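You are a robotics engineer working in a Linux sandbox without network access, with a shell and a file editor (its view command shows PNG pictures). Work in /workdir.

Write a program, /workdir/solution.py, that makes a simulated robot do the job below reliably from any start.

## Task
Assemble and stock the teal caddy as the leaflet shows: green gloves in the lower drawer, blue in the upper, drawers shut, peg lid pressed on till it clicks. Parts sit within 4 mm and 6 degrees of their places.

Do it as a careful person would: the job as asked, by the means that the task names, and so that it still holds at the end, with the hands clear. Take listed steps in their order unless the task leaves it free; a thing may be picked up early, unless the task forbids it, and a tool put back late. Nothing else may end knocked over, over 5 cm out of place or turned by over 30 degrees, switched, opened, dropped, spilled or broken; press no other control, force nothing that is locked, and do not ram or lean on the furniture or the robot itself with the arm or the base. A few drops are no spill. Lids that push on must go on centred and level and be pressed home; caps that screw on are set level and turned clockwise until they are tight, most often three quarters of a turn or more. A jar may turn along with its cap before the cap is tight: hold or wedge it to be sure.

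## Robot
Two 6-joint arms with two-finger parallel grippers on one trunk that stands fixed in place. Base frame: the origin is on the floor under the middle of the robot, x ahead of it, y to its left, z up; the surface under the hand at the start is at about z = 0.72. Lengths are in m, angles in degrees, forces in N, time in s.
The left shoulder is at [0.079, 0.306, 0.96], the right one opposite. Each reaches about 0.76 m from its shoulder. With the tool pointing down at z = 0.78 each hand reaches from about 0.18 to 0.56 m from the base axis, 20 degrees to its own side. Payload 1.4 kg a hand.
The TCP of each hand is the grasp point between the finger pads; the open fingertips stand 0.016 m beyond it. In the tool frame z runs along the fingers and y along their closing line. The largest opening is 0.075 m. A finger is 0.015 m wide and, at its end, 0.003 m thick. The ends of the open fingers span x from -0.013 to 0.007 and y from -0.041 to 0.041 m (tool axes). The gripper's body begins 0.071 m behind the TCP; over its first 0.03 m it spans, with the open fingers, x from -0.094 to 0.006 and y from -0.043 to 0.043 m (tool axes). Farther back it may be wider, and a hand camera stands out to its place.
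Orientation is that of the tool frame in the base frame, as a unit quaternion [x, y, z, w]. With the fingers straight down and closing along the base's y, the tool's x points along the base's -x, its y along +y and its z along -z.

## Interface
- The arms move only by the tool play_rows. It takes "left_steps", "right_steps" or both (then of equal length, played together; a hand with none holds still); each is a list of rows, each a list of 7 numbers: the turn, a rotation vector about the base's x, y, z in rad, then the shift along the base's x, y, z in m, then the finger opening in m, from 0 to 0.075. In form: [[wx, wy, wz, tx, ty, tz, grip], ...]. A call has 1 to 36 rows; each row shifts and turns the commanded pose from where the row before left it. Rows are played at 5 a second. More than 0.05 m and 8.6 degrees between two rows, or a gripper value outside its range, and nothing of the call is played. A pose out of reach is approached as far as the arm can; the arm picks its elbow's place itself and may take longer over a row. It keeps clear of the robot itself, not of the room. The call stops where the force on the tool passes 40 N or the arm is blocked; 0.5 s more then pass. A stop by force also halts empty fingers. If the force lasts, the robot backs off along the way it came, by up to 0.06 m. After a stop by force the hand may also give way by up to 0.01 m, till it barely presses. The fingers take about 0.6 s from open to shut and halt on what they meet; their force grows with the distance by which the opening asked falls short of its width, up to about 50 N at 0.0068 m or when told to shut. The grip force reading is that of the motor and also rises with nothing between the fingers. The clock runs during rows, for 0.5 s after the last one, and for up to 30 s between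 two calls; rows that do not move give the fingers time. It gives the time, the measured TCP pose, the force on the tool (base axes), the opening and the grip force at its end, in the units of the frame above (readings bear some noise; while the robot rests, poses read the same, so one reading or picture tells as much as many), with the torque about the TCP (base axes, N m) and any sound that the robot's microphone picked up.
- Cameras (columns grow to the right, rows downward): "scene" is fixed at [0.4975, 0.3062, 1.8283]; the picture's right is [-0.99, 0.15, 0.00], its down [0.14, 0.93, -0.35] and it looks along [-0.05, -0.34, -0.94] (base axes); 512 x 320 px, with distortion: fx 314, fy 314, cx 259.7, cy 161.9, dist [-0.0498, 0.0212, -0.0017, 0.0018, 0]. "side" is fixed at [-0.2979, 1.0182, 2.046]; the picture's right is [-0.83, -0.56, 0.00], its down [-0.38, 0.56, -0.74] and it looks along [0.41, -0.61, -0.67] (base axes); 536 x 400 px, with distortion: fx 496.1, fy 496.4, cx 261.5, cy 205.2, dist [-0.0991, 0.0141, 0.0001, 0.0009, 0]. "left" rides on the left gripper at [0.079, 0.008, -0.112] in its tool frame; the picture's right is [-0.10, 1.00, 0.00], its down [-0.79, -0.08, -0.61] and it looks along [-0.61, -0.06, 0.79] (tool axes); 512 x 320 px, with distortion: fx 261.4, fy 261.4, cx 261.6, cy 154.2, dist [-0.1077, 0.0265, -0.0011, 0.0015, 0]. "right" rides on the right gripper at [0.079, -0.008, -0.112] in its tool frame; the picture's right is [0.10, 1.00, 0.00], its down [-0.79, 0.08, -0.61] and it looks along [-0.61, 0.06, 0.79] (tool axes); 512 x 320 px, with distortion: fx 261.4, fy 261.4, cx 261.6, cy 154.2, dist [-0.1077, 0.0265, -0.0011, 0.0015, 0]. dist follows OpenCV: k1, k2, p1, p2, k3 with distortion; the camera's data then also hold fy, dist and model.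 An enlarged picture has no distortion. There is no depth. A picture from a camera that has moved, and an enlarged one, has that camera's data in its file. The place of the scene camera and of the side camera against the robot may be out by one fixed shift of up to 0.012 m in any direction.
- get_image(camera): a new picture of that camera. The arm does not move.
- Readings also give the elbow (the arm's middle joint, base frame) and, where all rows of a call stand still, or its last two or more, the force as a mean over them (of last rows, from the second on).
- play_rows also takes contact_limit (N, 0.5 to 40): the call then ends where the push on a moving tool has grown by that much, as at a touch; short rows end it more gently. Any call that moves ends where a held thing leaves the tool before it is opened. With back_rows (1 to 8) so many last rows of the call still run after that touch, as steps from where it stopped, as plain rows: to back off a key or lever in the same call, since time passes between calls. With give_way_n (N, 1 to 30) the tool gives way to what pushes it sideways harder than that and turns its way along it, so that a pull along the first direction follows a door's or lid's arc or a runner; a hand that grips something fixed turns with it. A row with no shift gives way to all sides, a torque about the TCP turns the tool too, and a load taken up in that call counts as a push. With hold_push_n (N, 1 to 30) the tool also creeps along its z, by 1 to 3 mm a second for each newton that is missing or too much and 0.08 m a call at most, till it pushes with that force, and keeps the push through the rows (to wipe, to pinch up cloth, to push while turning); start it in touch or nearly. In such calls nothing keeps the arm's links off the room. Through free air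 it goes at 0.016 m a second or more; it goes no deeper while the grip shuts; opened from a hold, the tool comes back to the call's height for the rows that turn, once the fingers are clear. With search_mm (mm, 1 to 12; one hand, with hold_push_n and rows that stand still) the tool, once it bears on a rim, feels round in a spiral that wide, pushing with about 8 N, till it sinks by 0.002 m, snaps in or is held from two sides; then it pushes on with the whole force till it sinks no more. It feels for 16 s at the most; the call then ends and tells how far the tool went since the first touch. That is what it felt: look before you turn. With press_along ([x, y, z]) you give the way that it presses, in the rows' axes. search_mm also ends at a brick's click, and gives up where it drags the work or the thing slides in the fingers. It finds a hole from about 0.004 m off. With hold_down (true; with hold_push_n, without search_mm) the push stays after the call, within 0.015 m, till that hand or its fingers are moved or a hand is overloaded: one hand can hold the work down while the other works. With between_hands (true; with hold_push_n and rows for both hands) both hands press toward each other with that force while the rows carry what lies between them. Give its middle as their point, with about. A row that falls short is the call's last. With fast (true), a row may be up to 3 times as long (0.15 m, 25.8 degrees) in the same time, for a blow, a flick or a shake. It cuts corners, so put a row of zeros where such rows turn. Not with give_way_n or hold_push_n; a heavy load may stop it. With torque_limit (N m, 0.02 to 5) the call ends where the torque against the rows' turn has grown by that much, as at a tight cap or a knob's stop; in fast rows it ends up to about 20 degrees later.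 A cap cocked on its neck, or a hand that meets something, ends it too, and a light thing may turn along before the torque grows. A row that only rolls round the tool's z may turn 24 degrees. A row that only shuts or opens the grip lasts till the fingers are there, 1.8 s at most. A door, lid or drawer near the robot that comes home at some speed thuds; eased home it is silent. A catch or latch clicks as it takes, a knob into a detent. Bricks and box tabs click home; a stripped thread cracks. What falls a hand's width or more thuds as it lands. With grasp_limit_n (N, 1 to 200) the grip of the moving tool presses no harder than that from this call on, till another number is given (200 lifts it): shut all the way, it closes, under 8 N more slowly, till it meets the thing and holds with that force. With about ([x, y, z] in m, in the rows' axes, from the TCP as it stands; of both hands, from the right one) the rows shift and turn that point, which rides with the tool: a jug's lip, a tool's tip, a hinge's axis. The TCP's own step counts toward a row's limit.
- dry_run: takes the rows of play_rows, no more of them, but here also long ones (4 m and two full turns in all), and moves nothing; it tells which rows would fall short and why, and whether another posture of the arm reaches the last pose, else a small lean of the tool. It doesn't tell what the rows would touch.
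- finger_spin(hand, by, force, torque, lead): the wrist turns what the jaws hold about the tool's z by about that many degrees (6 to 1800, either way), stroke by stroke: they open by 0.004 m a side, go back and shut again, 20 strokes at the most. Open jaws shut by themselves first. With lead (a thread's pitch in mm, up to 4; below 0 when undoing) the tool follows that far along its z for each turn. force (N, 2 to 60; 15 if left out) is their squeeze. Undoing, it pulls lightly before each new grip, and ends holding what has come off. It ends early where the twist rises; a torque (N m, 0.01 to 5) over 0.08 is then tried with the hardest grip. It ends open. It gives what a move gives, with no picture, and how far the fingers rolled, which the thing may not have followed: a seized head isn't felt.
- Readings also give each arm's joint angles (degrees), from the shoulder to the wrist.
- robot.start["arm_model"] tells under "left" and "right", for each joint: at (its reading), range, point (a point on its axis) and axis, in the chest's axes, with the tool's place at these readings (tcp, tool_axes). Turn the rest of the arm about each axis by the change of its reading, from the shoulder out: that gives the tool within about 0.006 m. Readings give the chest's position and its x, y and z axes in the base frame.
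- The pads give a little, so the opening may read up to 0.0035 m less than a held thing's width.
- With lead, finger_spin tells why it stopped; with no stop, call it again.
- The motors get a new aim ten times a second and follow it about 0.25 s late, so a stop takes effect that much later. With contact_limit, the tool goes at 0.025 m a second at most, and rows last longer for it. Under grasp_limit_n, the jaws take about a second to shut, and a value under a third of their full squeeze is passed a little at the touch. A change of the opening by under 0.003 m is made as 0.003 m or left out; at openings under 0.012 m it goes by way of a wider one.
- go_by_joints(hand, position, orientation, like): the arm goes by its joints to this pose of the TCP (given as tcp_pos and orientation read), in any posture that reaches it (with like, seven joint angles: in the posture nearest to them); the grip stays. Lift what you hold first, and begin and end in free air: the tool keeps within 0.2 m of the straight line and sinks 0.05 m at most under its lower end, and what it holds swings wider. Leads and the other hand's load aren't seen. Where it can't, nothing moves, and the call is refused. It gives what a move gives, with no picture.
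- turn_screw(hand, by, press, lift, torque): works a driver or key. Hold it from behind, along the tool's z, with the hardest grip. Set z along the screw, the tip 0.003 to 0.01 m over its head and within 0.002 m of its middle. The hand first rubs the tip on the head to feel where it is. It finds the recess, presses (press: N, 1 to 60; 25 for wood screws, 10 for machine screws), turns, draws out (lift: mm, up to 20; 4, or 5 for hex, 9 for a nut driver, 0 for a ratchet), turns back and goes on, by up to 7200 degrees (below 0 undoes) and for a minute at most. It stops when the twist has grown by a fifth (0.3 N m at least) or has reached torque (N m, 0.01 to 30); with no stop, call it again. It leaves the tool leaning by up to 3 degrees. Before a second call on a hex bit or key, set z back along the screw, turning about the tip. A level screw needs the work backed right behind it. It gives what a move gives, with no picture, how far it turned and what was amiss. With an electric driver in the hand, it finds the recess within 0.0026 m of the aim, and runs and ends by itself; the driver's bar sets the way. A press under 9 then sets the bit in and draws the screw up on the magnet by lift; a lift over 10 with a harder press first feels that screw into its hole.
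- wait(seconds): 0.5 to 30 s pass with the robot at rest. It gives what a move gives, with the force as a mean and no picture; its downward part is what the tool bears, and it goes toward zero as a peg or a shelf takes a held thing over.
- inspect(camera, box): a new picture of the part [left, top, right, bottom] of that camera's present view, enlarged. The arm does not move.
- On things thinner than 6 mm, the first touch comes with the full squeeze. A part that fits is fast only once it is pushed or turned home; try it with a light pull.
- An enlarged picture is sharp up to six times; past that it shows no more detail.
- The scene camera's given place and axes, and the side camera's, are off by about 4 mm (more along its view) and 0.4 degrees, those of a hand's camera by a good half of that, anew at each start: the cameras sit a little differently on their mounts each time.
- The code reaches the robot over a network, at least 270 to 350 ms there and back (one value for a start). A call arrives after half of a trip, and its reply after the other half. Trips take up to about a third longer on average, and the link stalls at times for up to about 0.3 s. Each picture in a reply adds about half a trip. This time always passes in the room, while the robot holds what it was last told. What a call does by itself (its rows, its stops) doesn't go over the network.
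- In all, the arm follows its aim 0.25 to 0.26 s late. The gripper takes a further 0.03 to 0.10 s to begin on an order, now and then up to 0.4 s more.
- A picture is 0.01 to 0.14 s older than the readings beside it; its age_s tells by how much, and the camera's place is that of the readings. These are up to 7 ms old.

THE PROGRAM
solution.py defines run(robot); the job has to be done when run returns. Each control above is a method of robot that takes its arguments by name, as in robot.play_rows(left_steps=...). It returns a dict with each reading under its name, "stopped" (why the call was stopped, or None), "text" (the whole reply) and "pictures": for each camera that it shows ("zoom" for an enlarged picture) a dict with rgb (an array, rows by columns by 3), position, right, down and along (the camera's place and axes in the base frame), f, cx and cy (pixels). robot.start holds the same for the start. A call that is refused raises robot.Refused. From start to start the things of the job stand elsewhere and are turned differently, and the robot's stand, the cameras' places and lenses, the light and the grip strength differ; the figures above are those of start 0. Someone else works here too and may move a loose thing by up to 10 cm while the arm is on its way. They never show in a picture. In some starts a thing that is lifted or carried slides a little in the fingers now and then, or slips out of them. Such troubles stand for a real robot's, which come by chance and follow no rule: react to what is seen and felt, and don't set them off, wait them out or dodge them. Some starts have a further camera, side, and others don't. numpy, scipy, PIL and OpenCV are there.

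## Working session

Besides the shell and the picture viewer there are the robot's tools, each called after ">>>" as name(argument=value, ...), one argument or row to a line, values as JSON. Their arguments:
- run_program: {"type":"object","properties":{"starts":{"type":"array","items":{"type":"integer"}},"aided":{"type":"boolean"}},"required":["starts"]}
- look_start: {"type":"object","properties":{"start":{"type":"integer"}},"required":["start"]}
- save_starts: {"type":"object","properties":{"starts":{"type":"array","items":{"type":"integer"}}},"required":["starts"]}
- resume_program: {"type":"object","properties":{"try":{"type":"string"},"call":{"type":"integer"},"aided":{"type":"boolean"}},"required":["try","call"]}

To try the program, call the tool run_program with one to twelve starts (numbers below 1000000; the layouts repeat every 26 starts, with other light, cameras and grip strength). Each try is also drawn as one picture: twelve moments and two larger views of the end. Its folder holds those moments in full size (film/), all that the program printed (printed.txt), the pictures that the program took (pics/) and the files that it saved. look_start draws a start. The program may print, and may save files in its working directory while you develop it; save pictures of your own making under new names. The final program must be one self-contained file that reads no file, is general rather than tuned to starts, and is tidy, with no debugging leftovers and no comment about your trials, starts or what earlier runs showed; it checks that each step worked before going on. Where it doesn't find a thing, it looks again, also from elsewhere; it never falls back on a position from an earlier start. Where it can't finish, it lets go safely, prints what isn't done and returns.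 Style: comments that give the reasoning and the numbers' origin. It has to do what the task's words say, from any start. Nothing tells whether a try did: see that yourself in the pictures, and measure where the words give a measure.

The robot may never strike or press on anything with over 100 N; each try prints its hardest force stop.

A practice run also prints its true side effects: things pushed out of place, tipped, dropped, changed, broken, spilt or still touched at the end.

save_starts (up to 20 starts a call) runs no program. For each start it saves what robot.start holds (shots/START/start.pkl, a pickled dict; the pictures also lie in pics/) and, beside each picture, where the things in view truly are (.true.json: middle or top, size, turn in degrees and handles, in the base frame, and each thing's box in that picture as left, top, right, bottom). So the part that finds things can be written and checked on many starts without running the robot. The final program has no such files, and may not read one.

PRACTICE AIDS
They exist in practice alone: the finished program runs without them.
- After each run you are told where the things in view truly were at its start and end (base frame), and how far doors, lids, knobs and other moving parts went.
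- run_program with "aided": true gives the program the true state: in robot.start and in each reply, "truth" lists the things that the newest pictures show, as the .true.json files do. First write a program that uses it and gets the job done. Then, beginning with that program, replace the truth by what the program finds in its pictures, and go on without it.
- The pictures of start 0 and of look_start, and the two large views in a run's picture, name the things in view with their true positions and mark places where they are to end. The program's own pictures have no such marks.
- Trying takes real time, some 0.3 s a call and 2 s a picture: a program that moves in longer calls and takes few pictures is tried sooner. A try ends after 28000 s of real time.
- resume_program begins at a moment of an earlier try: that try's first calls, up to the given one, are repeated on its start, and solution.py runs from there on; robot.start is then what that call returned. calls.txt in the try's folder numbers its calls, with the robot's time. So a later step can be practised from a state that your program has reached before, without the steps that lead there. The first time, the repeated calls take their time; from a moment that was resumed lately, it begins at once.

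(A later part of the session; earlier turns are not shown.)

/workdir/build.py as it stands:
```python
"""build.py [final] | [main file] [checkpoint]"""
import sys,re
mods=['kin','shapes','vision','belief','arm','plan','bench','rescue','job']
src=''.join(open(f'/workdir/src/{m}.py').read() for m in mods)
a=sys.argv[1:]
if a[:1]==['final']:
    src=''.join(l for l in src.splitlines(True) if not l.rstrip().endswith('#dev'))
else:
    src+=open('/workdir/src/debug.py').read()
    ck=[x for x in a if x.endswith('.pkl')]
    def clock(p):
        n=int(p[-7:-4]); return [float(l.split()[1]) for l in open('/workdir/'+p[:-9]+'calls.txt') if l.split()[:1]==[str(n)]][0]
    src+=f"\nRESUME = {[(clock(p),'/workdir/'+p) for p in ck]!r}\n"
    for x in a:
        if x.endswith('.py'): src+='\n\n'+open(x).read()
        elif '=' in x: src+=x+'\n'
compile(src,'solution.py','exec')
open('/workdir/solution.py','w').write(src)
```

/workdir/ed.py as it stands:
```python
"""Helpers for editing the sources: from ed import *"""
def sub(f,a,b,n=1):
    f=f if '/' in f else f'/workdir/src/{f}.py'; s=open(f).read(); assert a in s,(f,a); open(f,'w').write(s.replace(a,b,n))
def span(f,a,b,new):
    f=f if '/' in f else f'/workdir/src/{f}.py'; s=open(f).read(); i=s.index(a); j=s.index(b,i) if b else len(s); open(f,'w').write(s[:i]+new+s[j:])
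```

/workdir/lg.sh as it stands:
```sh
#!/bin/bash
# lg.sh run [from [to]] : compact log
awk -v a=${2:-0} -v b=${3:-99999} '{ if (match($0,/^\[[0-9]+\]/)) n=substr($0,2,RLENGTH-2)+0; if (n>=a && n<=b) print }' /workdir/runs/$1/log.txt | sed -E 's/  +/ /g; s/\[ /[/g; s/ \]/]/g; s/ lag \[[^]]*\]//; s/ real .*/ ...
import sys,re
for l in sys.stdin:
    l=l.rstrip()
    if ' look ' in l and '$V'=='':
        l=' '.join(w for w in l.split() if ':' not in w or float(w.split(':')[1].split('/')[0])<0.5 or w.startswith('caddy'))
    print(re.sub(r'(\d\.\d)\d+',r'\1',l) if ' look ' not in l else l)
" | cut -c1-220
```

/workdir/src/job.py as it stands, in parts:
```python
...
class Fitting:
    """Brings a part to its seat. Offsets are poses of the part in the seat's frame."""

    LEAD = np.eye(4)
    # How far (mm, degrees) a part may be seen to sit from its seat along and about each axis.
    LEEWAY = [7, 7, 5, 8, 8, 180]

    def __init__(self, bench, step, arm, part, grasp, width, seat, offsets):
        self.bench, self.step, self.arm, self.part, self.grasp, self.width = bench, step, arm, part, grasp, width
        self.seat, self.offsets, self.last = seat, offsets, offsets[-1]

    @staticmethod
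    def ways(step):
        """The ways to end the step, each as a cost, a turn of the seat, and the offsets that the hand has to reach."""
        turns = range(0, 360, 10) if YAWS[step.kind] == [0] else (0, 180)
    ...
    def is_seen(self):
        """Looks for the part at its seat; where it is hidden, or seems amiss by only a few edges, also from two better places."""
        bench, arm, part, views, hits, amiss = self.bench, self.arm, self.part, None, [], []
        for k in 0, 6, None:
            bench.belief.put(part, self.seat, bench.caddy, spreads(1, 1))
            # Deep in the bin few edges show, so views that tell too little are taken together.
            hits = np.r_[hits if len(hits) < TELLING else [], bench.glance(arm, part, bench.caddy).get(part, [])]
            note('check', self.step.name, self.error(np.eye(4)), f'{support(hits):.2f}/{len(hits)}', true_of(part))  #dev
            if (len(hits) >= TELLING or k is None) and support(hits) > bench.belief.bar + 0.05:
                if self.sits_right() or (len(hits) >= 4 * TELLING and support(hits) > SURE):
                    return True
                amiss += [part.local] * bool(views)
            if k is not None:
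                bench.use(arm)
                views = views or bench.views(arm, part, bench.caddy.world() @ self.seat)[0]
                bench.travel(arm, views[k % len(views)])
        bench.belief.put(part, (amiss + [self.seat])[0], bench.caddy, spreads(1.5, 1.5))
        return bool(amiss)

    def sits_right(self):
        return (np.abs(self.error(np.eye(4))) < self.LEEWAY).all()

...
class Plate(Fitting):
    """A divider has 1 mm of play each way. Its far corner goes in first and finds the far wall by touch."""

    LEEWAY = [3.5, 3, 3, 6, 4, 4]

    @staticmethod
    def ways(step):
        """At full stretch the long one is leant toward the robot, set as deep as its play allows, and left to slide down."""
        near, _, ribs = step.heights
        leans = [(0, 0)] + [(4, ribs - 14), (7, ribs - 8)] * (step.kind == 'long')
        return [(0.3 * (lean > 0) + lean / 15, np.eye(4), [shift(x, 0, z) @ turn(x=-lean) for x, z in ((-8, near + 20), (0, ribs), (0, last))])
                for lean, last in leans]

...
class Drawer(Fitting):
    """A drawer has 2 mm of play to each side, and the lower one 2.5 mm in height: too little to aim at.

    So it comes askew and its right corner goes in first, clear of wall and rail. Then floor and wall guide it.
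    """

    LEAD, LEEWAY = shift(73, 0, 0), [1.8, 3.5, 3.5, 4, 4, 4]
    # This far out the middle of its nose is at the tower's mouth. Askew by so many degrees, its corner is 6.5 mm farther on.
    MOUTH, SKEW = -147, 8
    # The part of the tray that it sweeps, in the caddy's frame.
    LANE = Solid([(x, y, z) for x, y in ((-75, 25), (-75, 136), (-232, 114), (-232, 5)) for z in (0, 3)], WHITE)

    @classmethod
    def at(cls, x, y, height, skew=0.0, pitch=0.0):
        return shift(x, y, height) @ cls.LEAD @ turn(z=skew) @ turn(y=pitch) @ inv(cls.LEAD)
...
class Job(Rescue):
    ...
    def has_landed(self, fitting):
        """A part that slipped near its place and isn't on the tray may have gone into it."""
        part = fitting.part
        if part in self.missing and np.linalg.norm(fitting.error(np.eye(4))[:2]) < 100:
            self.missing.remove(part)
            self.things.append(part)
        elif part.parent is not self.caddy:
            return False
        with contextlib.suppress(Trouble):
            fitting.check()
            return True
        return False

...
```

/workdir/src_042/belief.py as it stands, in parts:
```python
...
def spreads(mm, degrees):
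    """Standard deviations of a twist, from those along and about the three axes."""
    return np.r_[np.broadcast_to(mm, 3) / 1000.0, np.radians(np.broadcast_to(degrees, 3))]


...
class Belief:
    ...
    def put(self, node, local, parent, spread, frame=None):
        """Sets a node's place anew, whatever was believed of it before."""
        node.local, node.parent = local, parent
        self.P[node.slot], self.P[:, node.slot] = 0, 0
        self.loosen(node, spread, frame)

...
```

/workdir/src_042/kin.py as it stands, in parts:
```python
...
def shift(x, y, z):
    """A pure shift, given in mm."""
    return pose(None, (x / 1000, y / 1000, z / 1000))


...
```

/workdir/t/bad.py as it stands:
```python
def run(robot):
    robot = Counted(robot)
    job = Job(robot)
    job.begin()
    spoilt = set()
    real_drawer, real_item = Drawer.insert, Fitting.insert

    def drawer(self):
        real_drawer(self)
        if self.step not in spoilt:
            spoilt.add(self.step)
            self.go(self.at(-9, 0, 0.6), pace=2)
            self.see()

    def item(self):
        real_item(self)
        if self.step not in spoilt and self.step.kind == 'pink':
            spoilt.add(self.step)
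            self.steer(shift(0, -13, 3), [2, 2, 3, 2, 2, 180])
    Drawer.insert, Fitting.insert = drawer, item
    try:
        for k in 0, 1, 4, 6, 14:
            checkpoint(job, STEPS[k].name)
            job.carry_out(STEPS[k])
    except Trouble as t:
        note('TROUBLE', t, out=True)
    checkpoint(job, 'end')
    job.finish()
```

```bash
cd /workdir && grep -h "check \|TROUBLE" runs/044_start*/log.txt | cut -c1-200; ./lg.sh 044_start215 185 215
```

```text
[62] check the long divider [ 0.79 -0.19  0.68 -0.35 -0.04  0.07] 0.95/110 off [5 4 0] tilt 0
[97] check the back divider [ 0.25  0.31  0.6  -0.13  0.11  0.1 ] 0.85/43 off [4 4 0] tilt 0
[151] check the lower drawer [-3.48  0.54  1.14  0.33 -0.39 -0.38] 0.55/130 off [6 4 0] tilt 0
[154] check the lower drawer [-1.   -0.13  0.22 -0.24 -0.81 -0.73] 0.87/61 off [ 7  4 -2] tilt 0
[200] check the upper drawer [-4.48  2.78  1.76  0.36 -0.83  0.86] 0.71/178 off [ 5  5 -1] tilt 0
[200] TROUBLE the part does not sit right
[211] check the upper drawer [ 0. -0. -0.  0.  0.  0.] 0.00/0 off [10  3 -2] tilt 0
[213] check the upper drawer [-1.55 -0.42  0.68 -0.03 -0.86 -0.35] 0.82/89 off [ 8  3 -2] tilt 0
[253] check the pink bottle [  9.98 -11.59   0.8    0.46  -5.34  -0.01] 0.73/112 off [8 4 0] tilt 0
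[253] TROUBLE the part does not sit right
[264] check the pink bottle [0. 0. 0. 0. 0. 0.] 0.00/0 off [ 3 16 -1] tilt 0
[266] check the pink bottle [ 1.28 -2.6  -1.61  2.59  0.57 -0.02] 0.57/48 off [ 5 11 -3] tilt 0
[79] check the long divider [ 0.76 -0.46  0.66 -0.19 -0.04  0.17] 0.96/135 off [ 5 -1  0] tilt 0
[137] check the back divider [ 0.21  0.08  0.44 -0.03  0.09  0.29] 0.76/24 off [ 4 -1 -1] tilt 0
[201] check the lower drawer [-3.79  0.9   0.62  0.21 -0.49 -0.34] 0.70/130 off [ 8 -2 -1] tilt 0
[201] TROUBLE the part does not sit right
[212] check the lower drawer [ 0.  0. -0.  0.  0.  0.] 0.00/0 off [12 -3 -1] tilt 0
[214] check the lower drawer [-1.32 -0.06 -0.19 -0.26 -0.78 -0.78] 0.85/66 off [10 -2 -2] tilt 0
[258] check the upper drawer [-2.84  1.89  1.39  0.27 -0.2   0.15] 0.81/183 off [ 6 -2  0] tilt 0
[258] TROUBLE the part does not sit right
[269] check the upper drawer [-0.  0. -0.  0.  0.  0.] 0.00/0 off [ 9 -3 -1] tilt 0
[271] check the upper drawer [-0.3   0.16  0.87 -0.16 -0.65 -0.49] 0.84/87 off [ 8 -2 -1] tilt 0
[305] check the pink bottle [ 2.84 -8.92  0.59  1.25 -2.04 -0.07] 0.69/105 off [ 3 -1 -1] tilt 0
[305] TROUBLE the part does not sit right
[316] check the pink bottle [0. 0. 0. 0. 0. 0.] 0.00/0 off [ 3  9 -1] tilt 0
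[318] check the pink bottle [ 1.43 -2.94 -1.03  2.78  1.08 -0.  ] 0.62/36 off [ 5  4 -2] tilt 0
[80] check the long divider [ 0.81 -0.31  0.67 -0.36 -0.07 -0.28] 0.96/127 off [-10  -6   0] tilt 0
[106] check the back divider [-0.07 -0.01  0.73  0.01  0.02  0.28] 0.84/40 off [-11  -7   0] tilt 0
[161] check the lower drawer [-2.1   1.1   1.25  0.33 -0.41 -0.45] 0.63/138 off [-7 -6  0] tilt 0
[161] TROUBLE the part does not sit right
[172] check the lower drawer [-0. -0. -0.  0.  0.  0.] 0.00/0 off [-5 -8 -1] tilt 0
[174] check the lower drawer [-0.43 -0.38  0.58 -0.33 -0.64 -1.11] 0.87/62 off [-5 -6 -1] tilt 0
[215] check the upper drawer [-3.69  1.49  1.53  0.81  0.07 -0.41] 0.71/193 off [-7 -6  0] tilt 0
[215] TROUBLE the part does not sit right
[226] check the upper drawer [-0. -0. -0.  0.  0.  0.] 0.00/0 off [-3 -8 -1] tilt 0
[228] check the upper drawer [-1.13  0.03  0.89 -0.13 -0.86 -0.95] 0.82/84 off [-5 -6 -2] tilt 0
[269] check the pink bottle [  6.35 -10.68   0.88   0.42  -5.26  -0.1 ] 0.73/130 off [-7 -6  0] tilt 0
[269] TROUBLE the part does not sit right
[280] check the pink bottle [0. 0. 0. 0. 0. 0.] 0.00/0 off [-8  5 -1] tilt 0
[282] check the pink bottle [ 0.41 -2.61 -1.71  2.02 -0.34 -0.02] 0.70/55 off [-8  1 -2] tilt 0
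[80] check the long divider [ 0.48  0.21  0.67 -0.51  0.01 -0.2 ] 0.93/84 off [-4 -5  0] tilt 0
[140] check the back divider [ 0.46  0.3   0.53 -0.02  0.15  0.36] 0.80/32 off [-5 -5 -1] tilt 0
[192] check the lower drawer [-4.32  1.28  0.96 -0.17 -0.09 -0.07] 0.85/135 off [-2 -5  0] tilt 0
[192] TROUBLE the part does not sit right
[201] check the lower drawer [ 0. -0.  0.  0.  0.  0.] 0.00/0 off [ 2 -7 -1] tilt 0
[203] check the lower drawer [-0.56 -0.34 -0.1  -0.17 -0.53 -0.83] 0.91/64 off [ 1 -5 -2] tilt 0
[241] check the upper drawer [-3.33  2.27  1.55  0.48 -0.24  0.4 ] 0.79/187 off [ 0 -5  0] tilt 0
[241] TROUBLE the part does not sit right
[250] check the upper drawer [ 0. -0.  0.  0.  0.  0.] 0.00/0 off [ 3 -6 -1] tilt 0
[252] check the upper drawer [-0.62 -0.12  0.64 -0.15 -0.56 -0.56] 0.84/84 off [ 2 -5 -1] tilt 0
[306] check the pink bottle [  5.3  -11.84   1.26   1.03  -4.35  -0.11] 0.73/97 off [-3 -5  0] tilt 0
[306] TROUBLE the part does not sit right
[315] check the pink bottle [0. 0. 0. 0. 0. 0.] 0.00/0 off [-4  7 -1] tilt 0
[317] check the pink bottle [ 1.   -3.51 -1.52  3.22  0.8  -0.01] 0.58/49 off [-3  1 -3] tilt 0
[185] l tcp [484.1 48.0 756.5] F [-2.7, 1.9, 0.5] op 9.2
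[187] look left caddy:0.89/218
[187] at [-59.3 1.7 1.4 0.1 -0.1 0.4] in hand [0.3 0.1 -1.7 -0.2 0.5 -0.0] off [5 -1 0] tilt 0
[188] l tcp [533.1 48.4 756.4] F [-3.1, 0.8, 1.1] op 9.2
[190] look left caddy:0.91/337
[190] at [-10.3 2.6 2.0 0.2 -0.4 0.4] in hand [0.6 0.1 -1.6 -0.1 0.4 -0.1] off [5 -1 0] tilt 0
[191] l tcp [543.0 47.4 756.5] F [-2.9, 0.7, -0.2] op 9.2
[193] look left caddy:0.92/402
[193] at [0.0 1.1 1.5 0.1 -0.3 0.1] in hand [0.4 0.1 -1.3 -0.1 0.4 -0.1] off [5 -1 0] tilt 0
[194] l tcp [535.0 46.0 756.6] F [0.4, -0.7, -0.8] op 9.2
[196] look left caddy:0.90/371
[196] at [-7.3 1.9 2.6 0.2 -0.6 0.1] in hand [0.1 0.1 -1.7 -0.1 0.6 -0.1] off [4 -1 0] tilt 1
[197] l tcp [534.9 47.7 756.3] F [0.7, 0.1, -0.2] op 16.2
[198] l tcp [535.0 47.3 756.7] F [0.8, -0.5, -0.6] op 32.1
[199] l tcp [522.3 47.1 782.3] F [1.5, -0.8, -0.9] op 32.1
[201] look left caddy:0.86/391
[201] check the lower drawer [-3.7 0.9 0.6 0.2 -0.4 -0.3] 0.7/130 off [8 -2 -1] tilt 0
[201] TROUBLE the part does not sit right
[201] checkpoint trouble
[202] l tcp [522.3 48.2 781.9] F [0.5, 0.0, -0.8] op 39.3
[203] r tcp [448.4 -130.8 855.7] F [-0.2, -0.2, 0.5] op 20.1
[203] route top 960.0 ease 1.0
[204] l tcp [200.8 449.2 963.5] F [-0.5, -0.2, 0.0] op 39.3
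[204] route top 960.0 ease 1.0
[205] r tcp [198.8 -449.2 958.3] F [-0.4, -0.1, 0.1] op 20.1
[211] lost blue 0.6 0.0
[211] found blue 0.7 [483.6 228.2] 0.0
[212] look left
[212] check the lower drawer [0. 0. -0. 0. 0. 0.] 0.0/0 off [12 -3 -1] tilt 0
[212] route top 963.5 ease 1.0
[213] l tcp [467.2 28.7 853.5] F [-0.3, 1.0, -0.9] op 39.3
[214] look left caddy:0.81/236
[214] check the lower drawer [-1.3 -0.0 -0.1 -0.2 -0.7 -0.7] 0.8/66 off [10 -2 -2] tilt 0
[214] checkpoint the upper drawer
[214] plan the upper drawer left 0.0 turn 0.0 last 0.0 at [-96. 0. 26.] azimuth 0 tilt 40
[214] route top 960.0 ease 1.0
[215] l tcp [198.8 448.9 959.0] F [0.5, -0.3, 0.8] op 39.3
[215] route top 958.3 ease 1.0
```

```bash
cd /workdir && cat src/debug.py | sed -n 1,145p; ls *.py t/ | head -100
```

```text
# ---------------------------------------------------------------- development only
import pickle, sys, types, time, os
np.set_printoptions(precision=2, suppress=True, linewidth=220)
DEV = types.SimpleNamespace(calls=0, truth={}, spent={}, t0=time.time(), show=True, quiet=False)


def note(*a, out=False):
    words = [f'[{DEV.calls}]'] + [f'{x:.2f}' if isinstance(x, (float, np.floating)) else x for x in a]
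    with open('log.txt', 'a') as f:
        print(*words, file=f)
    if out:
        print(*words)


def tw(A, B):
    t = twist_between(A, B)
    return np.r_[t[:3] * 1000, np.degrees(t[3:])]


class Counted:
    def __init__(self, robot):
        self.robot, self.start, self.Refused = robot, robot.start, robot.Refused
        self.log('start', {}, self.start)

    def log(self, name, kw, r):
        if type(self.robot).__name__ != 'Replay':
            r = dict(r, pictures={c: {k: v for k, v in p.items() if k != 'rgb'} for c, p in (r.get('pictures') or {}).items()})
            with open('replies.pkl', 'ab') as f:
                pickle.dump((DEV.calls, name, kw, r), f)

    def __getattr__(self, name):
        def call(**kw):
            t = time.time()
            r = getattr(self.robot, name)(**kw)
            DEV.spent[name] = np.add(DEV.spent.get(name, 0), (1, time.time() - t, max(len(kw.get('left_steps', [])), len(kw.get('right_steps', [])))))
            DEV.calls += 1
            self.log(name, kw, r)
            if r.get('truth'):
                DEV.truth = r['truth']
            return r
        return call


def tell(arm, r):
    text = [l for l in r['text'].splitlines() if any(w in l.lower() for w in ('sound', 'click', 'thud', 'heard', 'felt', 'sank', 'touch', 'reach'))]
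    if not DEV.quiet or text or r['stopped']:
        note(' ', arm.hand[0], 'tcp', arm.tool.world()[:3, 3] * 1000, 'lag', (arm.chain.forward(arm.joints.q)[:3, 3] - arm.chain.forward(arm.aim)[:3, 3]) * 1000,
             'F', r[arm.hand + '_ft_force'], 'op', 1000 * arm.opening, r['stopped'] or '', *text)


def show(bench, pics, name, hits=None):
    if hits is not None:
        note('look', name, ' '.join(f"{getattr(t, 'kind', 'hand')}:{support(h):.2f}/{len(h)}" for t, h in hits.items() if len(h) > 8 and 'holder' not in getattr(t, 'kind', '')))
    if not DEV.show:
        return
    ims, scene = [], bench.scene()
    with open('looks.pkl', 'ab') as f:
        pickle.dump(dict(call=DEV.calls, name=name, truth=DEV.truth, things=[(t.kind, t.world(), t.parent is not None and t.parent is not bench.caddy) for t in scene[:-2]],
                         hands=[(a.tool.world(), a.opening) for a in bench.arms],
                         pics=[dict(p.raw, pose=p.node.world(), rgb=cv2.imencode('.jpg', p.raw['rgb'], [cv2.IMWRITE_JPEG_QUALITY, 96])[1])
                               for p in (pics if isinstance(pics, list) else [pics])]), f)
    for pic in pics if isinstance(pics, list) else [pics]:
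        scale = 1.5 if pic.size[1] < 400 else 1
        im = cv2.resize(np.clip(pic.rgb[:, :, ::-1] * 1.3, 0, 255).astype(np.uint8), None, fx=scale, fy=scale, interpolation=cv2.INTER_CUBIC)
        for o in bench.belief.outlines([pic], scene[1:], scene):
            o.measure(3)
            for (u, v), w, s in zip((o.uv + 0.5) * scale - 0.5, o.match(2.0)[1], o.clear):
                cv2.circle(im, (int(round(u)), int(round(v))), 1, (0, 255, 0) if w > 0.25 else ((0, 0, 255) if s else (255, 0, 255)), -1)
        ims.append(im)
    cv2.imwrite(f'o{DEV.calls:03d}_{name}.jpg', np.hstack(ims), [cv2.IMWRITE_JPEG_QUALITY, 88])


def true_of(part):
    """The truth about a thing; of a Thing, as the believed middle less the true one."""
    name = part if isinstance(part, str) else part.kind
    found = [t for t in DEV.truth or [] if dict(lid='peg lid').get(name, name) in t['name']]
    if isinstance(part, str):
        return [(*(round(1000 * v) for v in t['centre']), t['yaw'], t['tilt']) for t in found]
    middle = apply(part.world(), (part.low + part.high) / 2)
    t = min(found, key=lambda t: np.linalg.norm(middle - t['centre']), default=None)
    return '' if t is None else f"off {np.round(1000 * (middle - t['centre'])).astype(int)} tilt {t['tilt']}"


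def tell_plan(value, f):
    g = f.grasp
    note('plan', f.step.name, f.arm.hand, value, 'turn', heading(inv(f.step.seat) @ f.seat), 'last', f.last[2, 3] * 1000, 'at', g[:3, 3] * 1000,
         'azimuth', round(math.degrees(math.atan2(g[1, 2], g[0, 2]))), 'tilt', round(math.degrees(math.acos(-g[2, 2]))))


class Saver(pickle.Pickler):
    def persistent_id(self, obj):
        if isinstance(obj, Counted):
            return ('robot',)
        if isinstance(obj, Step):
            return ('step', STEPS.index(obj))
        if isinstance(obj, type) and globals().get(obj.__name__) is obj and obj is not Rotation:
            return ('class', obj.__name__)
        return None

    def reducer_override(self, obj):
        if not isinstance(obj, type) and globals().get(type(obj).__name__) is type(obj) and not isinstance(obj, Counted):
            state = {k: v for k, v in obj.__dict__.items()}
            if isinstance(obj, Thing):
                state['solids'] = None
            if isinstance(obj, Picture):
                state['changes'], state['maps'], state['raw'] = {}, {}, None
                if obj not in DEV.keep:
                    state['rgb'] = None
            if isinstance(obj, Arm):
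                state['skins'] = {}
                state.pop('play', None)
            return object.__new__, (type(obj),), state
        return NotImplemented


def truths(kind):
    return [(np.round(1000 * np.array(t['centre'])).astype(int).tolist(), t['yaw'], t['tilt']) for t in DEV.truth or [] if dict(lid='peg lid').get(kind, kind) in t['name']]


def checkpoint(job, name, extra=None):
    note('checkpoint', name, f'real {time.time() - DEV.t0:.0f} s, cpu {time.process_time():.0f} s', DEV.spent)
    DEV.keep, job.extra, job.truth = extra[1] if extra else [], extra, DEV.truth
    with open(f'{"fk" if extra else "ck"}{DEV.calls:03d}.pkl', 'wb') as f:
        Saver(f).dump(job)
    job.extra = None


def load_job(path, robot):
    class Loader(pickle.Unpickler):
        def persistent_load(self, pid):
            return robot if pid[0] == 'robot' else STEPS[pid[1]] if pid[0] == 'step' else globals()[pid[1]]
    job = Loader(open(path, 'rb')).load()
    DEV.calls = int(os.path.basename(path)[2:-4])
    for n in job.belief.nodes:
        if isinstance(n, Thing):
            n.solids, n.round = SHAPES[n.kind], YAWS.get(n.kind) == [0]
    job.belief.bar = BAR
    job.berth = getattr(job, 'berth', BERTH)
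    for a in job.arms:
        a.__dict__.pop('held', None)
        a.adrift = getattr(a, 'adrift', False)
        a.back, a.tool.solids = wrist_shape(1000 * a.mount[1, 3]), hand_shape(a.opening)
    return job
build.py
chk.py
dev.py
drw.py
ed.py
endst.py
lagstat.py
moves.py
off.py
ovs.py
replay.py
sf.py
slips.py
solution.py
steps.py
sup.py
sv.py
tile.py
tr.py

t/:
a.py
b.py
bad.py
c.py
drop1.py
drop2.py
drop3.py
drops.py
ov.py
probe.py
```

```bash
cd /workdir && python3 - <<'EOF'
from ed import *
sub('job','''    # How far (mm, degrees) a part may be seen to sit from its seat along and about each axis.
    LEEWAY = [7, 7, 5, 8, 8, 180]
''','''    # How far (mm, degrees) a part may be seen to sit from its seat along and about each axis, and how freely it shifts there (mm).
    LEEWAY, PLAY = [7, 7, 5, 8, 8, 180], [2, 2, 1]
''')
sub('job','''bench.belief.put(part, self.seat, bench.caddy, spreads(1, 1))''','''bench.belief.put(part, self.seat, bench.caddy, spreads(self.PLAY, 1))''')
sub('job','''    LEEWAY = [3.5, 3, 3, 6, 4, 4]
''','''    LEEWAY, PLAY = [3.5, 3, 3, 6, 4, 4], 1
''')
sub('job','''    LEAD, LEEWAY = shift(73, 0, 0), [1.8, 3.5, 3.5, 4, 4, 4]''','''    LEAD, LEEWAY, PLAY = shift(73, 0, 0), [2.5, 3.5, 3.5, 4, 4, 4], [4, 0.5, 0.5]''')
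sub('job','''        elif part.parent is not self.caddy:
            return False''','''        elif part.parent is not self.caddy or not fitting.sits_right():
            return False''')
EOF
python3 build.py t/bad.py
```

```text
(no output)
```

>>> run_program(
  starts=[192,215,266,217],
  aided=true,
)

```text
start 192: the program ran to its end; ended at 636 s after 280 calls; force stops 0; side effects: none; picture: runs/045_start192/film.png
truly, at the start (base frame, m): long divider middle [0.57, -0.21, 0.753], turned 0.0 degrees; short divider middle [0.405, -0.07, 0.747], turned -90.0 degrees; short divider middle [0.405, -0.112, 0.747], turned -90.0 degrees; short divider middle [0.405, -0.154, 0.747], turned -90.0 degrees; white drawer middle [0.565, 0.32, 0.746], turned -90.0 degrees; white drawer middle [0.565, 0.193, 0.746], turned -90.0 degrees; green glove bundle middle [0.38, 0.325, 0.734], turned -90.0 degrees; blue glove bundle middle [0.38, 0.23, 0.734], turned -90.0 degrees; plaster tape roll middle [0.355, 0.15, 0.736], turned -90.0 degrees; pink lotion bottle middle [0.43, -0.335, 0.78], turned -90.0 degrees; red dressing carton middle [0.43, -0.255, 0.764], turned -90.0 degrees; brown antiseptic bottle middle [0.345, -0.205, 0.763], turned -90.0 degrees; yellow cotton bud tub middle [0.345, -0.27, 0.764], turned -90.0 degrees; purple gauze roll middle [0.345, -0.34, 0.761], turned -90.0 degrees; peg lid middle [0.575, -0.31, 0.746], turned -90.0 degrees; grey parts tray middle [0.48, -0.005, 0.729], turned -90.0 degrees
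truly, at the end (base frame, m): long divider middle [0.579, -0.085, 0.757], turned 89.0 degrees; short divider middle [0.405, -0.07, 0.747], turned -90.0 degrees; short divider middle [0.617, -0.086, 0.751], turned -90.0 degrees; short divider middle [0.405, -0.154, 0.747], turned -90.0 degrees; white drawer middle [0.568, 0.044, 0.8], turned -90.0 degrees; white drawer middle [0.568, 0.043, 0.75], turned -90.0 degrees; green glove bundle middle [0.38, 0.325, 0.734], turned -90.0 degrees; blue glove bundle middle [0.38, 0.23, 0.734], turned -90.0 degrees; plaster tape roll middle [0.355, 0.15, 0.736], turned -90.0 degrees; pink lotion bottle middle [0.619, -0.057, 0.784], turned -91.0 degrees; red dressing carton middle [0.43, -0.255, 0.764], turned -90.0 degrees; brown antiseptic bottle middle [0.345, -0.205, 0.763], turned -90.0 degrees; yellow cotton bud tub middle [0.345, -0.27, 0.764], turned -90.0 degrees; purple gauze roll middle [0.345, -0.34, 0.761], turned -90.0 degrees; peg lid middle [0.575, -0.31, 0.746], turned -90.0 degrees
Attempt 1 at the lower drawer: the part does not sit right.
Attempt 1 at the upper drawer: the part does not sit right.

start 215: the program ran to its end; ended at 1180 s after 312 calls; force stops 0; side effects: none; picture: runs/045_start215/film.png
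truly, at the start (base frame, m): long divider middle [0.67, -0.21, 0.753], turned 0.0 degrees; short divider middle [0.505, -0.07, 0.747], turned -90.0 degrees; short divider middle [0.505, -0.112, 0.747], turned -90.0 degrees; short divider middle [0.505, -0.154, 0.747], turned -90.0 degrees; white drawer middle [0.665, 0.32, 0.746], turned -90.0 degrees; white drawer middle [0.665, 0.193, 0.746], turned -90.0 degrees; green glove bundle middle [0.48, 0.325, 0.734], turned -90.0 degrees; blue glove bundle middle [0.48, 0.23, 0.734], turned -90.0 degrees; plaster tape roll middle [0.455, 0.15, 0.736], turned -90.0 degrees; pink lotion bottle middle [0.53, -0.335, 0.78], turned -90.0 degrees; red dressing carton middle [0.53, -0.255, 0.764], turned -90.0 degrees; brown antiseptic bottle middle [0.445, -0.205, 0.763], turned -90.0 degrees; yellow cotton bud tub middle [0.445, -0.27, 0.764], turned -90.0 degrees; purple gauze roll middle [0.445, -0.34, 0.761], turned -90.0 degrees; peg lid middle [0.675, -0.31, 0.746], turned -90.0 degrees; grey parts tray middle [0.58, -0.005, 0.729], turned -90.0 degrees
truly, at the end (base frame, m): long divider middle [0.685, 0.206, 0.814], turned 84.0 degrees; short divider middle [0.505, -0.07, 0.747], turned -90.0 degrees; short divider middle [0.723, 0.2, 0.81], turned -96.0 degrees; short divider middle [0.505, -0.154, 0.747], turned -90.0 degrees; white drawer middle [0.681, 0.327, 0.766], turned -96.0 degrees; white drawer middle [0.666, 0.193, 0.746], turned -90.0 degrees; green glove bundle middle [0.48, 0.325, 0.734], turned -90.0 degrees; blue glove bundle middle [0.48, 0.23, 0.734], turned -90.0 degrees; plaster tape roll middle [0.455, 0.15, 0.736], turned -90.0 degrees; pink lotion bottle middle [0.53, -0.335, 0.78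], turned -90.0 degrees; red dressing carton middle [0.53, -0.255, 0.764], turned -90.0 degrees; brown antiseptic bottle middle [0.445, -0.205, 0.763], turned -90.0 degrees; yellow cotton bud tub middle [0.445, -0.27, 0.764], turned -90.0 degrees; purple gauze roll middle [0.445, -0.34, 0.761], turned -90.0 degrees; peg lid middle [0.675, -0.31, 0.746], turned -90.0 degrees
Attempt 1 at the lower drawer: the part does not sit right.
Attempt 2 at the lower drawer: the caddy is not where it was.
Attempt 3 at the lower drawer: the caddy is not seen.
Attempt 4 at the lower drawer: the caddy is not seen.
Attempt 5 at the lower drawer: the caddy is not seen.
Attempt 6 at the lower drawer: the caddy is not seen.
[311] TROUBLE the lower drawer could not be fitted

start 266: the program ran to its end; ended at 1084 s after 381 calls; force stops 0; side effects: none; picture: runs/045_start266/film.png
truly, at the start (base frame, m): long divider middle [0.67, -0.31, 0.753], turned 0.0 degrees; short divider middle [0.505, -0.17, 0.747], turned -90.0 degrees; short divider middle [0.505, -0.212, 0.747], turned -90.0 degrees; short divider middle [0.505, -0.254, 0.747], turned -90.0 degrees; white drawer middle [0.665, 0.22, 0.746], turned -90.0 degrees; white drawer middle [0.665, 0.093, 0.746], turned -90.0 degrees; green glove bundle middle [0.48, 0.225, 0.734], turned -90.0 degrees; blue glove bundle middle [0.48, 0.13, 0.734], turned -90.0 degrees; plaster tape roll middle [0.455, 0.05, 0.736], turned -90.0 degrees; pink lotion bottle middle [0.53, -0.435, 0.78], turned -90.0 degrees; red dressing carton middle [0.53, -0.355, 0.764], turned -90.0 degrees; brown antiseptic bottle middle [0.445, -0.305, 0.763], turned -90.0 degrees; yellow cotton bud tub middle [0.445,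 -0.37, 0.764], turned -90.0 degrees; purple gauze roll middle [0.445, -0.44, 0.761], turned -90.0 degrees; peg lid middle [0.675, -0.41, 0.746], turned -90.0 degrees
truly, at the end (base frame, m): long divider middle [0.68, -0.121, 0.757], turned 96.0 degrees; short divider middle [0.716, -0.118, 0.751], turned -84.0 degrees; short divider middle [0.506, -0.212, 0.747], turned -90.0 degrees; short divider middle [0.506, -0.254, 0.747], turned -90.0 degrees; white drawer middle [0.493, 0.026, 0.748], turned -62.0 degrees; white drawer middle [0.654, 0.006, 0.75], turned -84.0 degrees; green glove bundle middle [0.481, 0.225, 0.734], turned -90.0 degrees; blue glove bundle middle [0.48, 0.13, 0.734], turned -90.0 degrees; plaster tape roll middle [0.437, -0.185, 0.736], turned -89.0 degrees; pink lotion bottle middle [0.53, -0.435, 0.78], turned -90.0 degrees; red dressing carton middle [0.53, -0.355, 0.764], turned -90.0 degrees; brown antiseptic bottle middle [0.445, -0.305, 0.763], turned -90.0 degrees; yellow cotton bud tub middle [0.445, -0.37, 0.764], turned -90.0 degrees; purple gauze roll middle [0.445, -0.44, 0.761], turned -90.0 degrees; peg lid middle [0.675, -0.41, 0.746], turned -90.0 degrees
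Attempt 1 at the lower drawer: the part does not sit right.
Attempt 2 at the lower drawer: the drawer is not where it was.
Attempt 3 at the lower drawer: the left arm was stopped: stopped in row 18 (left hand): the held thing left the tool; the commanded pose is now the measured one.
Attempt 4 at the lower drawer: neither hand can take the drawer as it lies.
Attempt 5 at the lower drawer: neither hand can take the drawer as it lies.
Attempt 6 at the lower drawer: neither hand can take the drawer as it lies.
[380] TROUBLE the lower drawer could not be fitted

start 217: the program ran to its end; ended at 887 s after 391 calls; force stops 0; side effects: none; picture: runs/045_start217/film.png
truly, at the start (base frame, m): long divider middle [0.62, -0.21, 0.753], turned 0.0 degrees; short divider middle [0.455, -0.07, 0.747], turned -90.0 degrees; short divider middle [0.455, -0.112, 0.747], turned -90.0 degrees; short divider middle [0.455, -0.154, 0.747], turned -90.0 degrees; white drawer middle [0.615, 0.32, 0.746], turned -90.0 degrees; white drawer middle [0.615, 0.193, 0.746], turned -90.0 degrees; green glove bundle middle [0.43, 0.325, 0.734], turned -90.0 degrees; blue glove bundle middle [0.43, 0.23, 0.734], turned -90.0 degrees; plaster tape roll middle [0.405, 0.15, 0.736], turned -90.0 degrees; pink lotion bottle middle [0.48, -0.335, 0.78], turned -90.0 degrees; red dressing carton middle [0.48, -0.255, 0.764], turned -90.0 degrees; brown antiseptic bottle middle [0.395, -0.205, 0.763], turned -90.0 degrees; yellow cotton bud tub middle [0.395, -0.27, 0.764], turned -90.0 degrees; purple gauze roll middle [0.395, -0.34, 0.761], turned -90.0 degrees; peg lid middle [0.625, -0.31, 0.746], turned -90.0 degrees; grey parts tray middle [0.53, -0.005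, 0.729], turned -90.0 degrees
truly, at the end (base frame, m): long divider middle [0.582, 0.055, 0.757], turned 89.0 degrees; short divider middle [0.455, -0.07, 0.747], turned -90.0 degrees; short divider middle [0.62, 0.054, 0.751], turned -91.0 degrees; short divider middle [0.455, -0.154, 0.747], turned -90.0 degrees; white drawer middle [0.573, 0.182, 0.8], turned -91.0 degrees; white drawer middle [0.572, 0.183, 0.75], turned -90.0 degrees; green glove bundle middle [0.43, 0.325, 0.734], turned -90.0 degrees; blue glove bundle middle [0.43, 0.23, 0.734], turned -90.0 degrees; plaster tape roll middle [0.405, 0.15, 0.736], turned -90.0 degrees; pink lotion bottle middle [0.619, 0.092, 0.784], turned -91.0 degrees; red dressing carton middle [0.48, -0.255, 0.764], turned -90.0 degrees; brown antiseptic bottle middle [0.395, -0.205, 0.763], turned -90.0 degrees; yellow cotton bud tub middle [0.395, -0.27, 0.764], turned -90.0 degrees; purple gauze roll middle [0.395, -0.34, 0.761], turned -90.0 degrees; peg lid middle [0.625, -0.31, 0.746], turned -90.0 degrees
Attempt 1 at the lower drawer: the part does not sit right.
Attempt 2 at the lower drawer: the caddy is not where it was.
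Attempt 1 at the upper drawer: the part does not sit right.
Attempt 1 at the pink bottle: the part does not sit right.
```

```bash
cd /workdir; grep -h "check \|TROUBLE" runs/045_start*/log.txt | cut -c1-170; n=$(grep -m1 TROUBLE runs/045_start215/log.txt | sed -E 's/\[([0-9]+)\].*/\1/'); ./lg.sh 045_start215 $n $((n+45))
```

```text
[55] check the long divider [ 0.72 -0.32  0.61 -0.36  0.06  0.02] 0.95/95 off [ 5  4 -1] tilt 0
[84] check the back divider [ 0.3  -0.04  0.66  0.04  0.12  0.22] 0.84/44 off [3 5 0] tilt 0
[138] check the lower drawer [-6.36  1.43  1.46 -0.49 -0.41 -0.01] 0.76/95 off [3 5 0] tilt 0
[138] TROUBLE the part does not sit right
[169] check the lower drawer [-0.13 -0.23  1.14 -0.27 -0.36  0.07] 0.84/141 off [4 6 0] tilt 0
[208] check the upper drawer [-5.5   0.84  2.5   0.18 -0.37 -0.41] 0.84/185 off [2 5 1] tilt 0
[208] TROUBLE the part does not sit right
[236] check the upper drawer [ 0.27  0.11  1.94 -0.35 -0.53 -0.09] 0.82/160 off [4 6 0] tilt 0
[276] check the pink bottle [ 3.27 -8.58 -0.01  1.35 -0.87 -0.01] 0.73/77 off [ 4  6 -1] tilt 0
[279] check the pink bottle [ 3.09 -4.58 -0.89  1.87  0.67 -0.02] 0.66/47 off [ 5  9 -2] tilt 0
[81] check the long divider [ 0.6  -0.32  0.62 -0.23 -0.01  0.1 ] 0.95/143 off [4 0 0] tilt 0
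[127] check the back divider [-0.29 -0.1   0.54  0.06 -0.04  0.34] 0.84/34 off [ 4 -1  0] tilt 0
[179] check the lower drawer [-6.77  0.09  0.81 -0.12 -0.05 -0.64] 0.89/131 off [ 4 -2  0] tilt 0
[179] TROUBLE the part does not sit right
[203] TROUBLE the caddy is not where it was
[230] TROUBLE the caddy is not seen
[257] TROUBLE the caddy is not seen
[284] TROUBLE the caddy is not seen
[311] TROUBLE the caddy is not seen
[311] TROUBLE the lower drawer could not be fitted
[68] check the long divider [ 0.94 -0.11  0.64 -0.5  -0.   -0.33] 0.96/127 off [-9 -6  0] tilt 0
[103] check the back divider [ 0.5   0.27  0.56 -0.12  0.06  0.03] 0.85/33 off [-10  -7   0] tilt 1
[160] check the lower drawer [-7.28  0.31  1.47 -0.06 -0.23 -0.57] 0.76/136 off [-9 -7  0] tilt 0
[160] TROUBLE the part does not sit right
[185] TROUBLE the caddy is not where it was
[194] check the lower drawer [0.25 0.04 0.01 0.18 0.09 0.19] 0.40/3 off [-8 -3 -1] tilt 0
[196] check the lower drawer [ 2.31 -0.54  0.84  0.01 -0.6   0.13] 0.86/57 off [-5 -6 -1] tilt 0
[234] check the upper drawer [-5.18  1.04  2.63  0.36 -0.41 -0.31] 0.82/185 off [-9 -7  1] tilt 0
[234] TROUBLE the part does not sit right
[294] check the upper drawer [-0.31 -0.27  2.5   0.4  -0.36  0.22] 0.85/178 off [-8 -6  1] tilt 0
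[329] check the pink bottle [ 8.53 -9.42  1.3   0.44 -4.97 -0.04] 0.77/122 off [-6 -7  0] tilt 0
[329] TROUBLE the part does not sit right
[389] check the pink bottle [ 1.49  0.6  -0.09 -0.22 -0.94 -0.01] 0.70/123 off [-7 -5 -1] tilt 0
[76] check the long divider [ 0.73 -0.1   0.73 -0.59 -0.01  0.06] 0.95/94 off [-5 -3  0] tilt 0
[147] check the back divider [ 0.18 -0.06  0.37  0.14  0.12  0.35] 0.78/28 off [-4 -5 -1] tilt 0
[190] check the lower drawer [-6.05  0.63  0.86 -0.11 -0.09 -0.3 ] 0.85/138 off [-2 -5  0] tilt 0
[190] TROUBLE the part does not sit right
[224] TROUBLE the drawer is not where it was
[301] TROUBLE the left arm was stopped: stopped in row 18 (left hand): the held thing left the tool; the commanded pose is now the measured one
[330] TROUBLE neither hand can take the drawer as it lies
[355] TROUBLE neither hand can take the drawer as it lies
[380] TROUBLE neither hand can take the drawer as it lies
[380] TROUBLE the lower drawer could not be fitted
[179] look left caddy:0.89/371 lid:0.43/12
[179] check the lower drawer [-6.7 0.0 0.8 -0.1 -0.0 -0.6] 0.8/131 off [4 -2 0] tilt 0
[179] TROUBLE the part does not sit right
[179] checkpoint trouble
[180] l tcp [520.6 49.4 781.8] F [0.2, 0.3, -0.9] op 39.3
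[181] r tcp [417.5 -120.7 857.0] F [-0.2, -0.5, -0.2] op 20.1
[181] route top 960.0 ease 1.0
[182] l tcp [201.7 448.2 964.1] F [0.9, -0.4, 0.3] op 39.3
[182] route top 960.0 ease 1.0
[183] r tcp [198.8 -450.8 960.9] F [0.2, -0.1, -0.2] op 20.1
[189] lost blue 0.6 0.0
[189] found blue 0.7 [483.1 229.1] 0.0
[189] shunt drawer left 2.5 [629.3 47.0] to [663.1 308.8] at [-96. 0. 26.]
[189] route top 964.1 ease 1.0
[190] l tcp [533.1 52.1 798.0] F [-2.9, 0.9, -0.2] op 27.2
[191] look left caddy:0.92/176
[192] l tcp [536.2 48.1 777.6] F [-0.3, 0.5, 0.7] op 27.2
[193] look left caddy:0.83/200
[194] l tcp [533.3 48.5 752.1] F [-1.1, 1.1, 0.4] op 27.2
[195] l tcp [533.5 48.1 752.2] F [-1.2, 0.7, -0.5] op 9.2
[195] route top 879.6 ease 1.0
[196] l tcp [577.4 305.8 792.5] F [-1.7, 0.0, 4.5] op 9.2
[197] reconsider caddy 0.0 0.1
[197] reconsider arms 0.4 0.4
[197] reconsider drawer 0.2 0.3
[197] look left caddy:0.08/40 drawer:0.38/69 drawer:0.23/46
[198] l tcp [597.1 302.7 786.5] F [-2.6, 0.5, 9.9] op 9.4
[199] l tcp [560.0 311.2 741.3] F [-2.8, -0.1, 0.4] op 16.3
[200] l tcp [552.4 313.9 764.6] F [1.2, -0.1, -1.3] op 16.3
[200] plan the lower drawer left 0.0 turn 0.0 last 0.0 at [-96. 0. 29.] azimuth 0 tilt 35
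[200] route top 960.0 ease 1.0
[201] l tcp [198.4 447.2 956.9] F [0.7, 0.0, 0.1] op 16.3
[201] route top 960.9 ease 1.0
[202] r tcp [445.4 -132.2 855.1] F [-0.7, -0.1, 0.5] op 20.1
[203] reconsider caddy 0.0 0.0
[203] reconsider arms 0.3 0.2
[203] look right caddy:0.06/196 long:0.03/37 short:0.00/9
[203] TROUBLE the caddy is not where it was
[203] checkpoint trouble
[204] r tcp [446.7 -131.3 855.6] F [0.5, -0.2, -0.2] op 27.0
[204] route top 960.0 ease 1.0
[205] r tcp [200.1 -449.5 959.1] F [0.5, -0.1, 0.6] op 27.0
[211] lost caddy 0.0 13.1
[211] lost drawer 0.1 1.4
[211] lost drawer 0.1 9.3
[211] lost blue 0.7 2.9
[211] left caddy 0.3 9.9
[211] found blue 0.7 [483.4 228.7] -0.0
[211] left blue 0.2 3.1
[217] checkpoint fallen
[217] route top 971.4 ease 0.6
[218] r tcp [595.2 -178.9 885.7] F [-1.6, -0.5, 0.1] op 27.0
[219] look right long:0.04/27 short:0.03/12
[220] checkpoint fallen
[220] fallen caddy 0.0:[636. -31. 776.]/0
[220] route top 972.7 ease 0.6
[221] r tcp [196.6 -448.4 958.2] F [0.0, -0.4, -0.8] op 27.0
[221] route top 975.7 ease 0.5
[222] l tcp [564.3 419.3 902.4] F [5.7, 2.6, 0.5] op 16.3
[223] look left long:0.18/19 short:0.03/9 short:0.49/11
[224] checkpoint fallen
[224] fallen caddy 0.2:[610. 214. 936.]/120 0.2:[610. 217. 933.]/121 0.2:[611. 211. 929.]/122 0.2:[615. 211. 927.]/120 0.1:[609. 215. 940.]/119 0.2:[610. 214. 936.]/120 0.2:[608. 212. 933.]/122 0.2:[613. 212. 923.]/119 0
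[224] route top 900.5 ease 0.5
```

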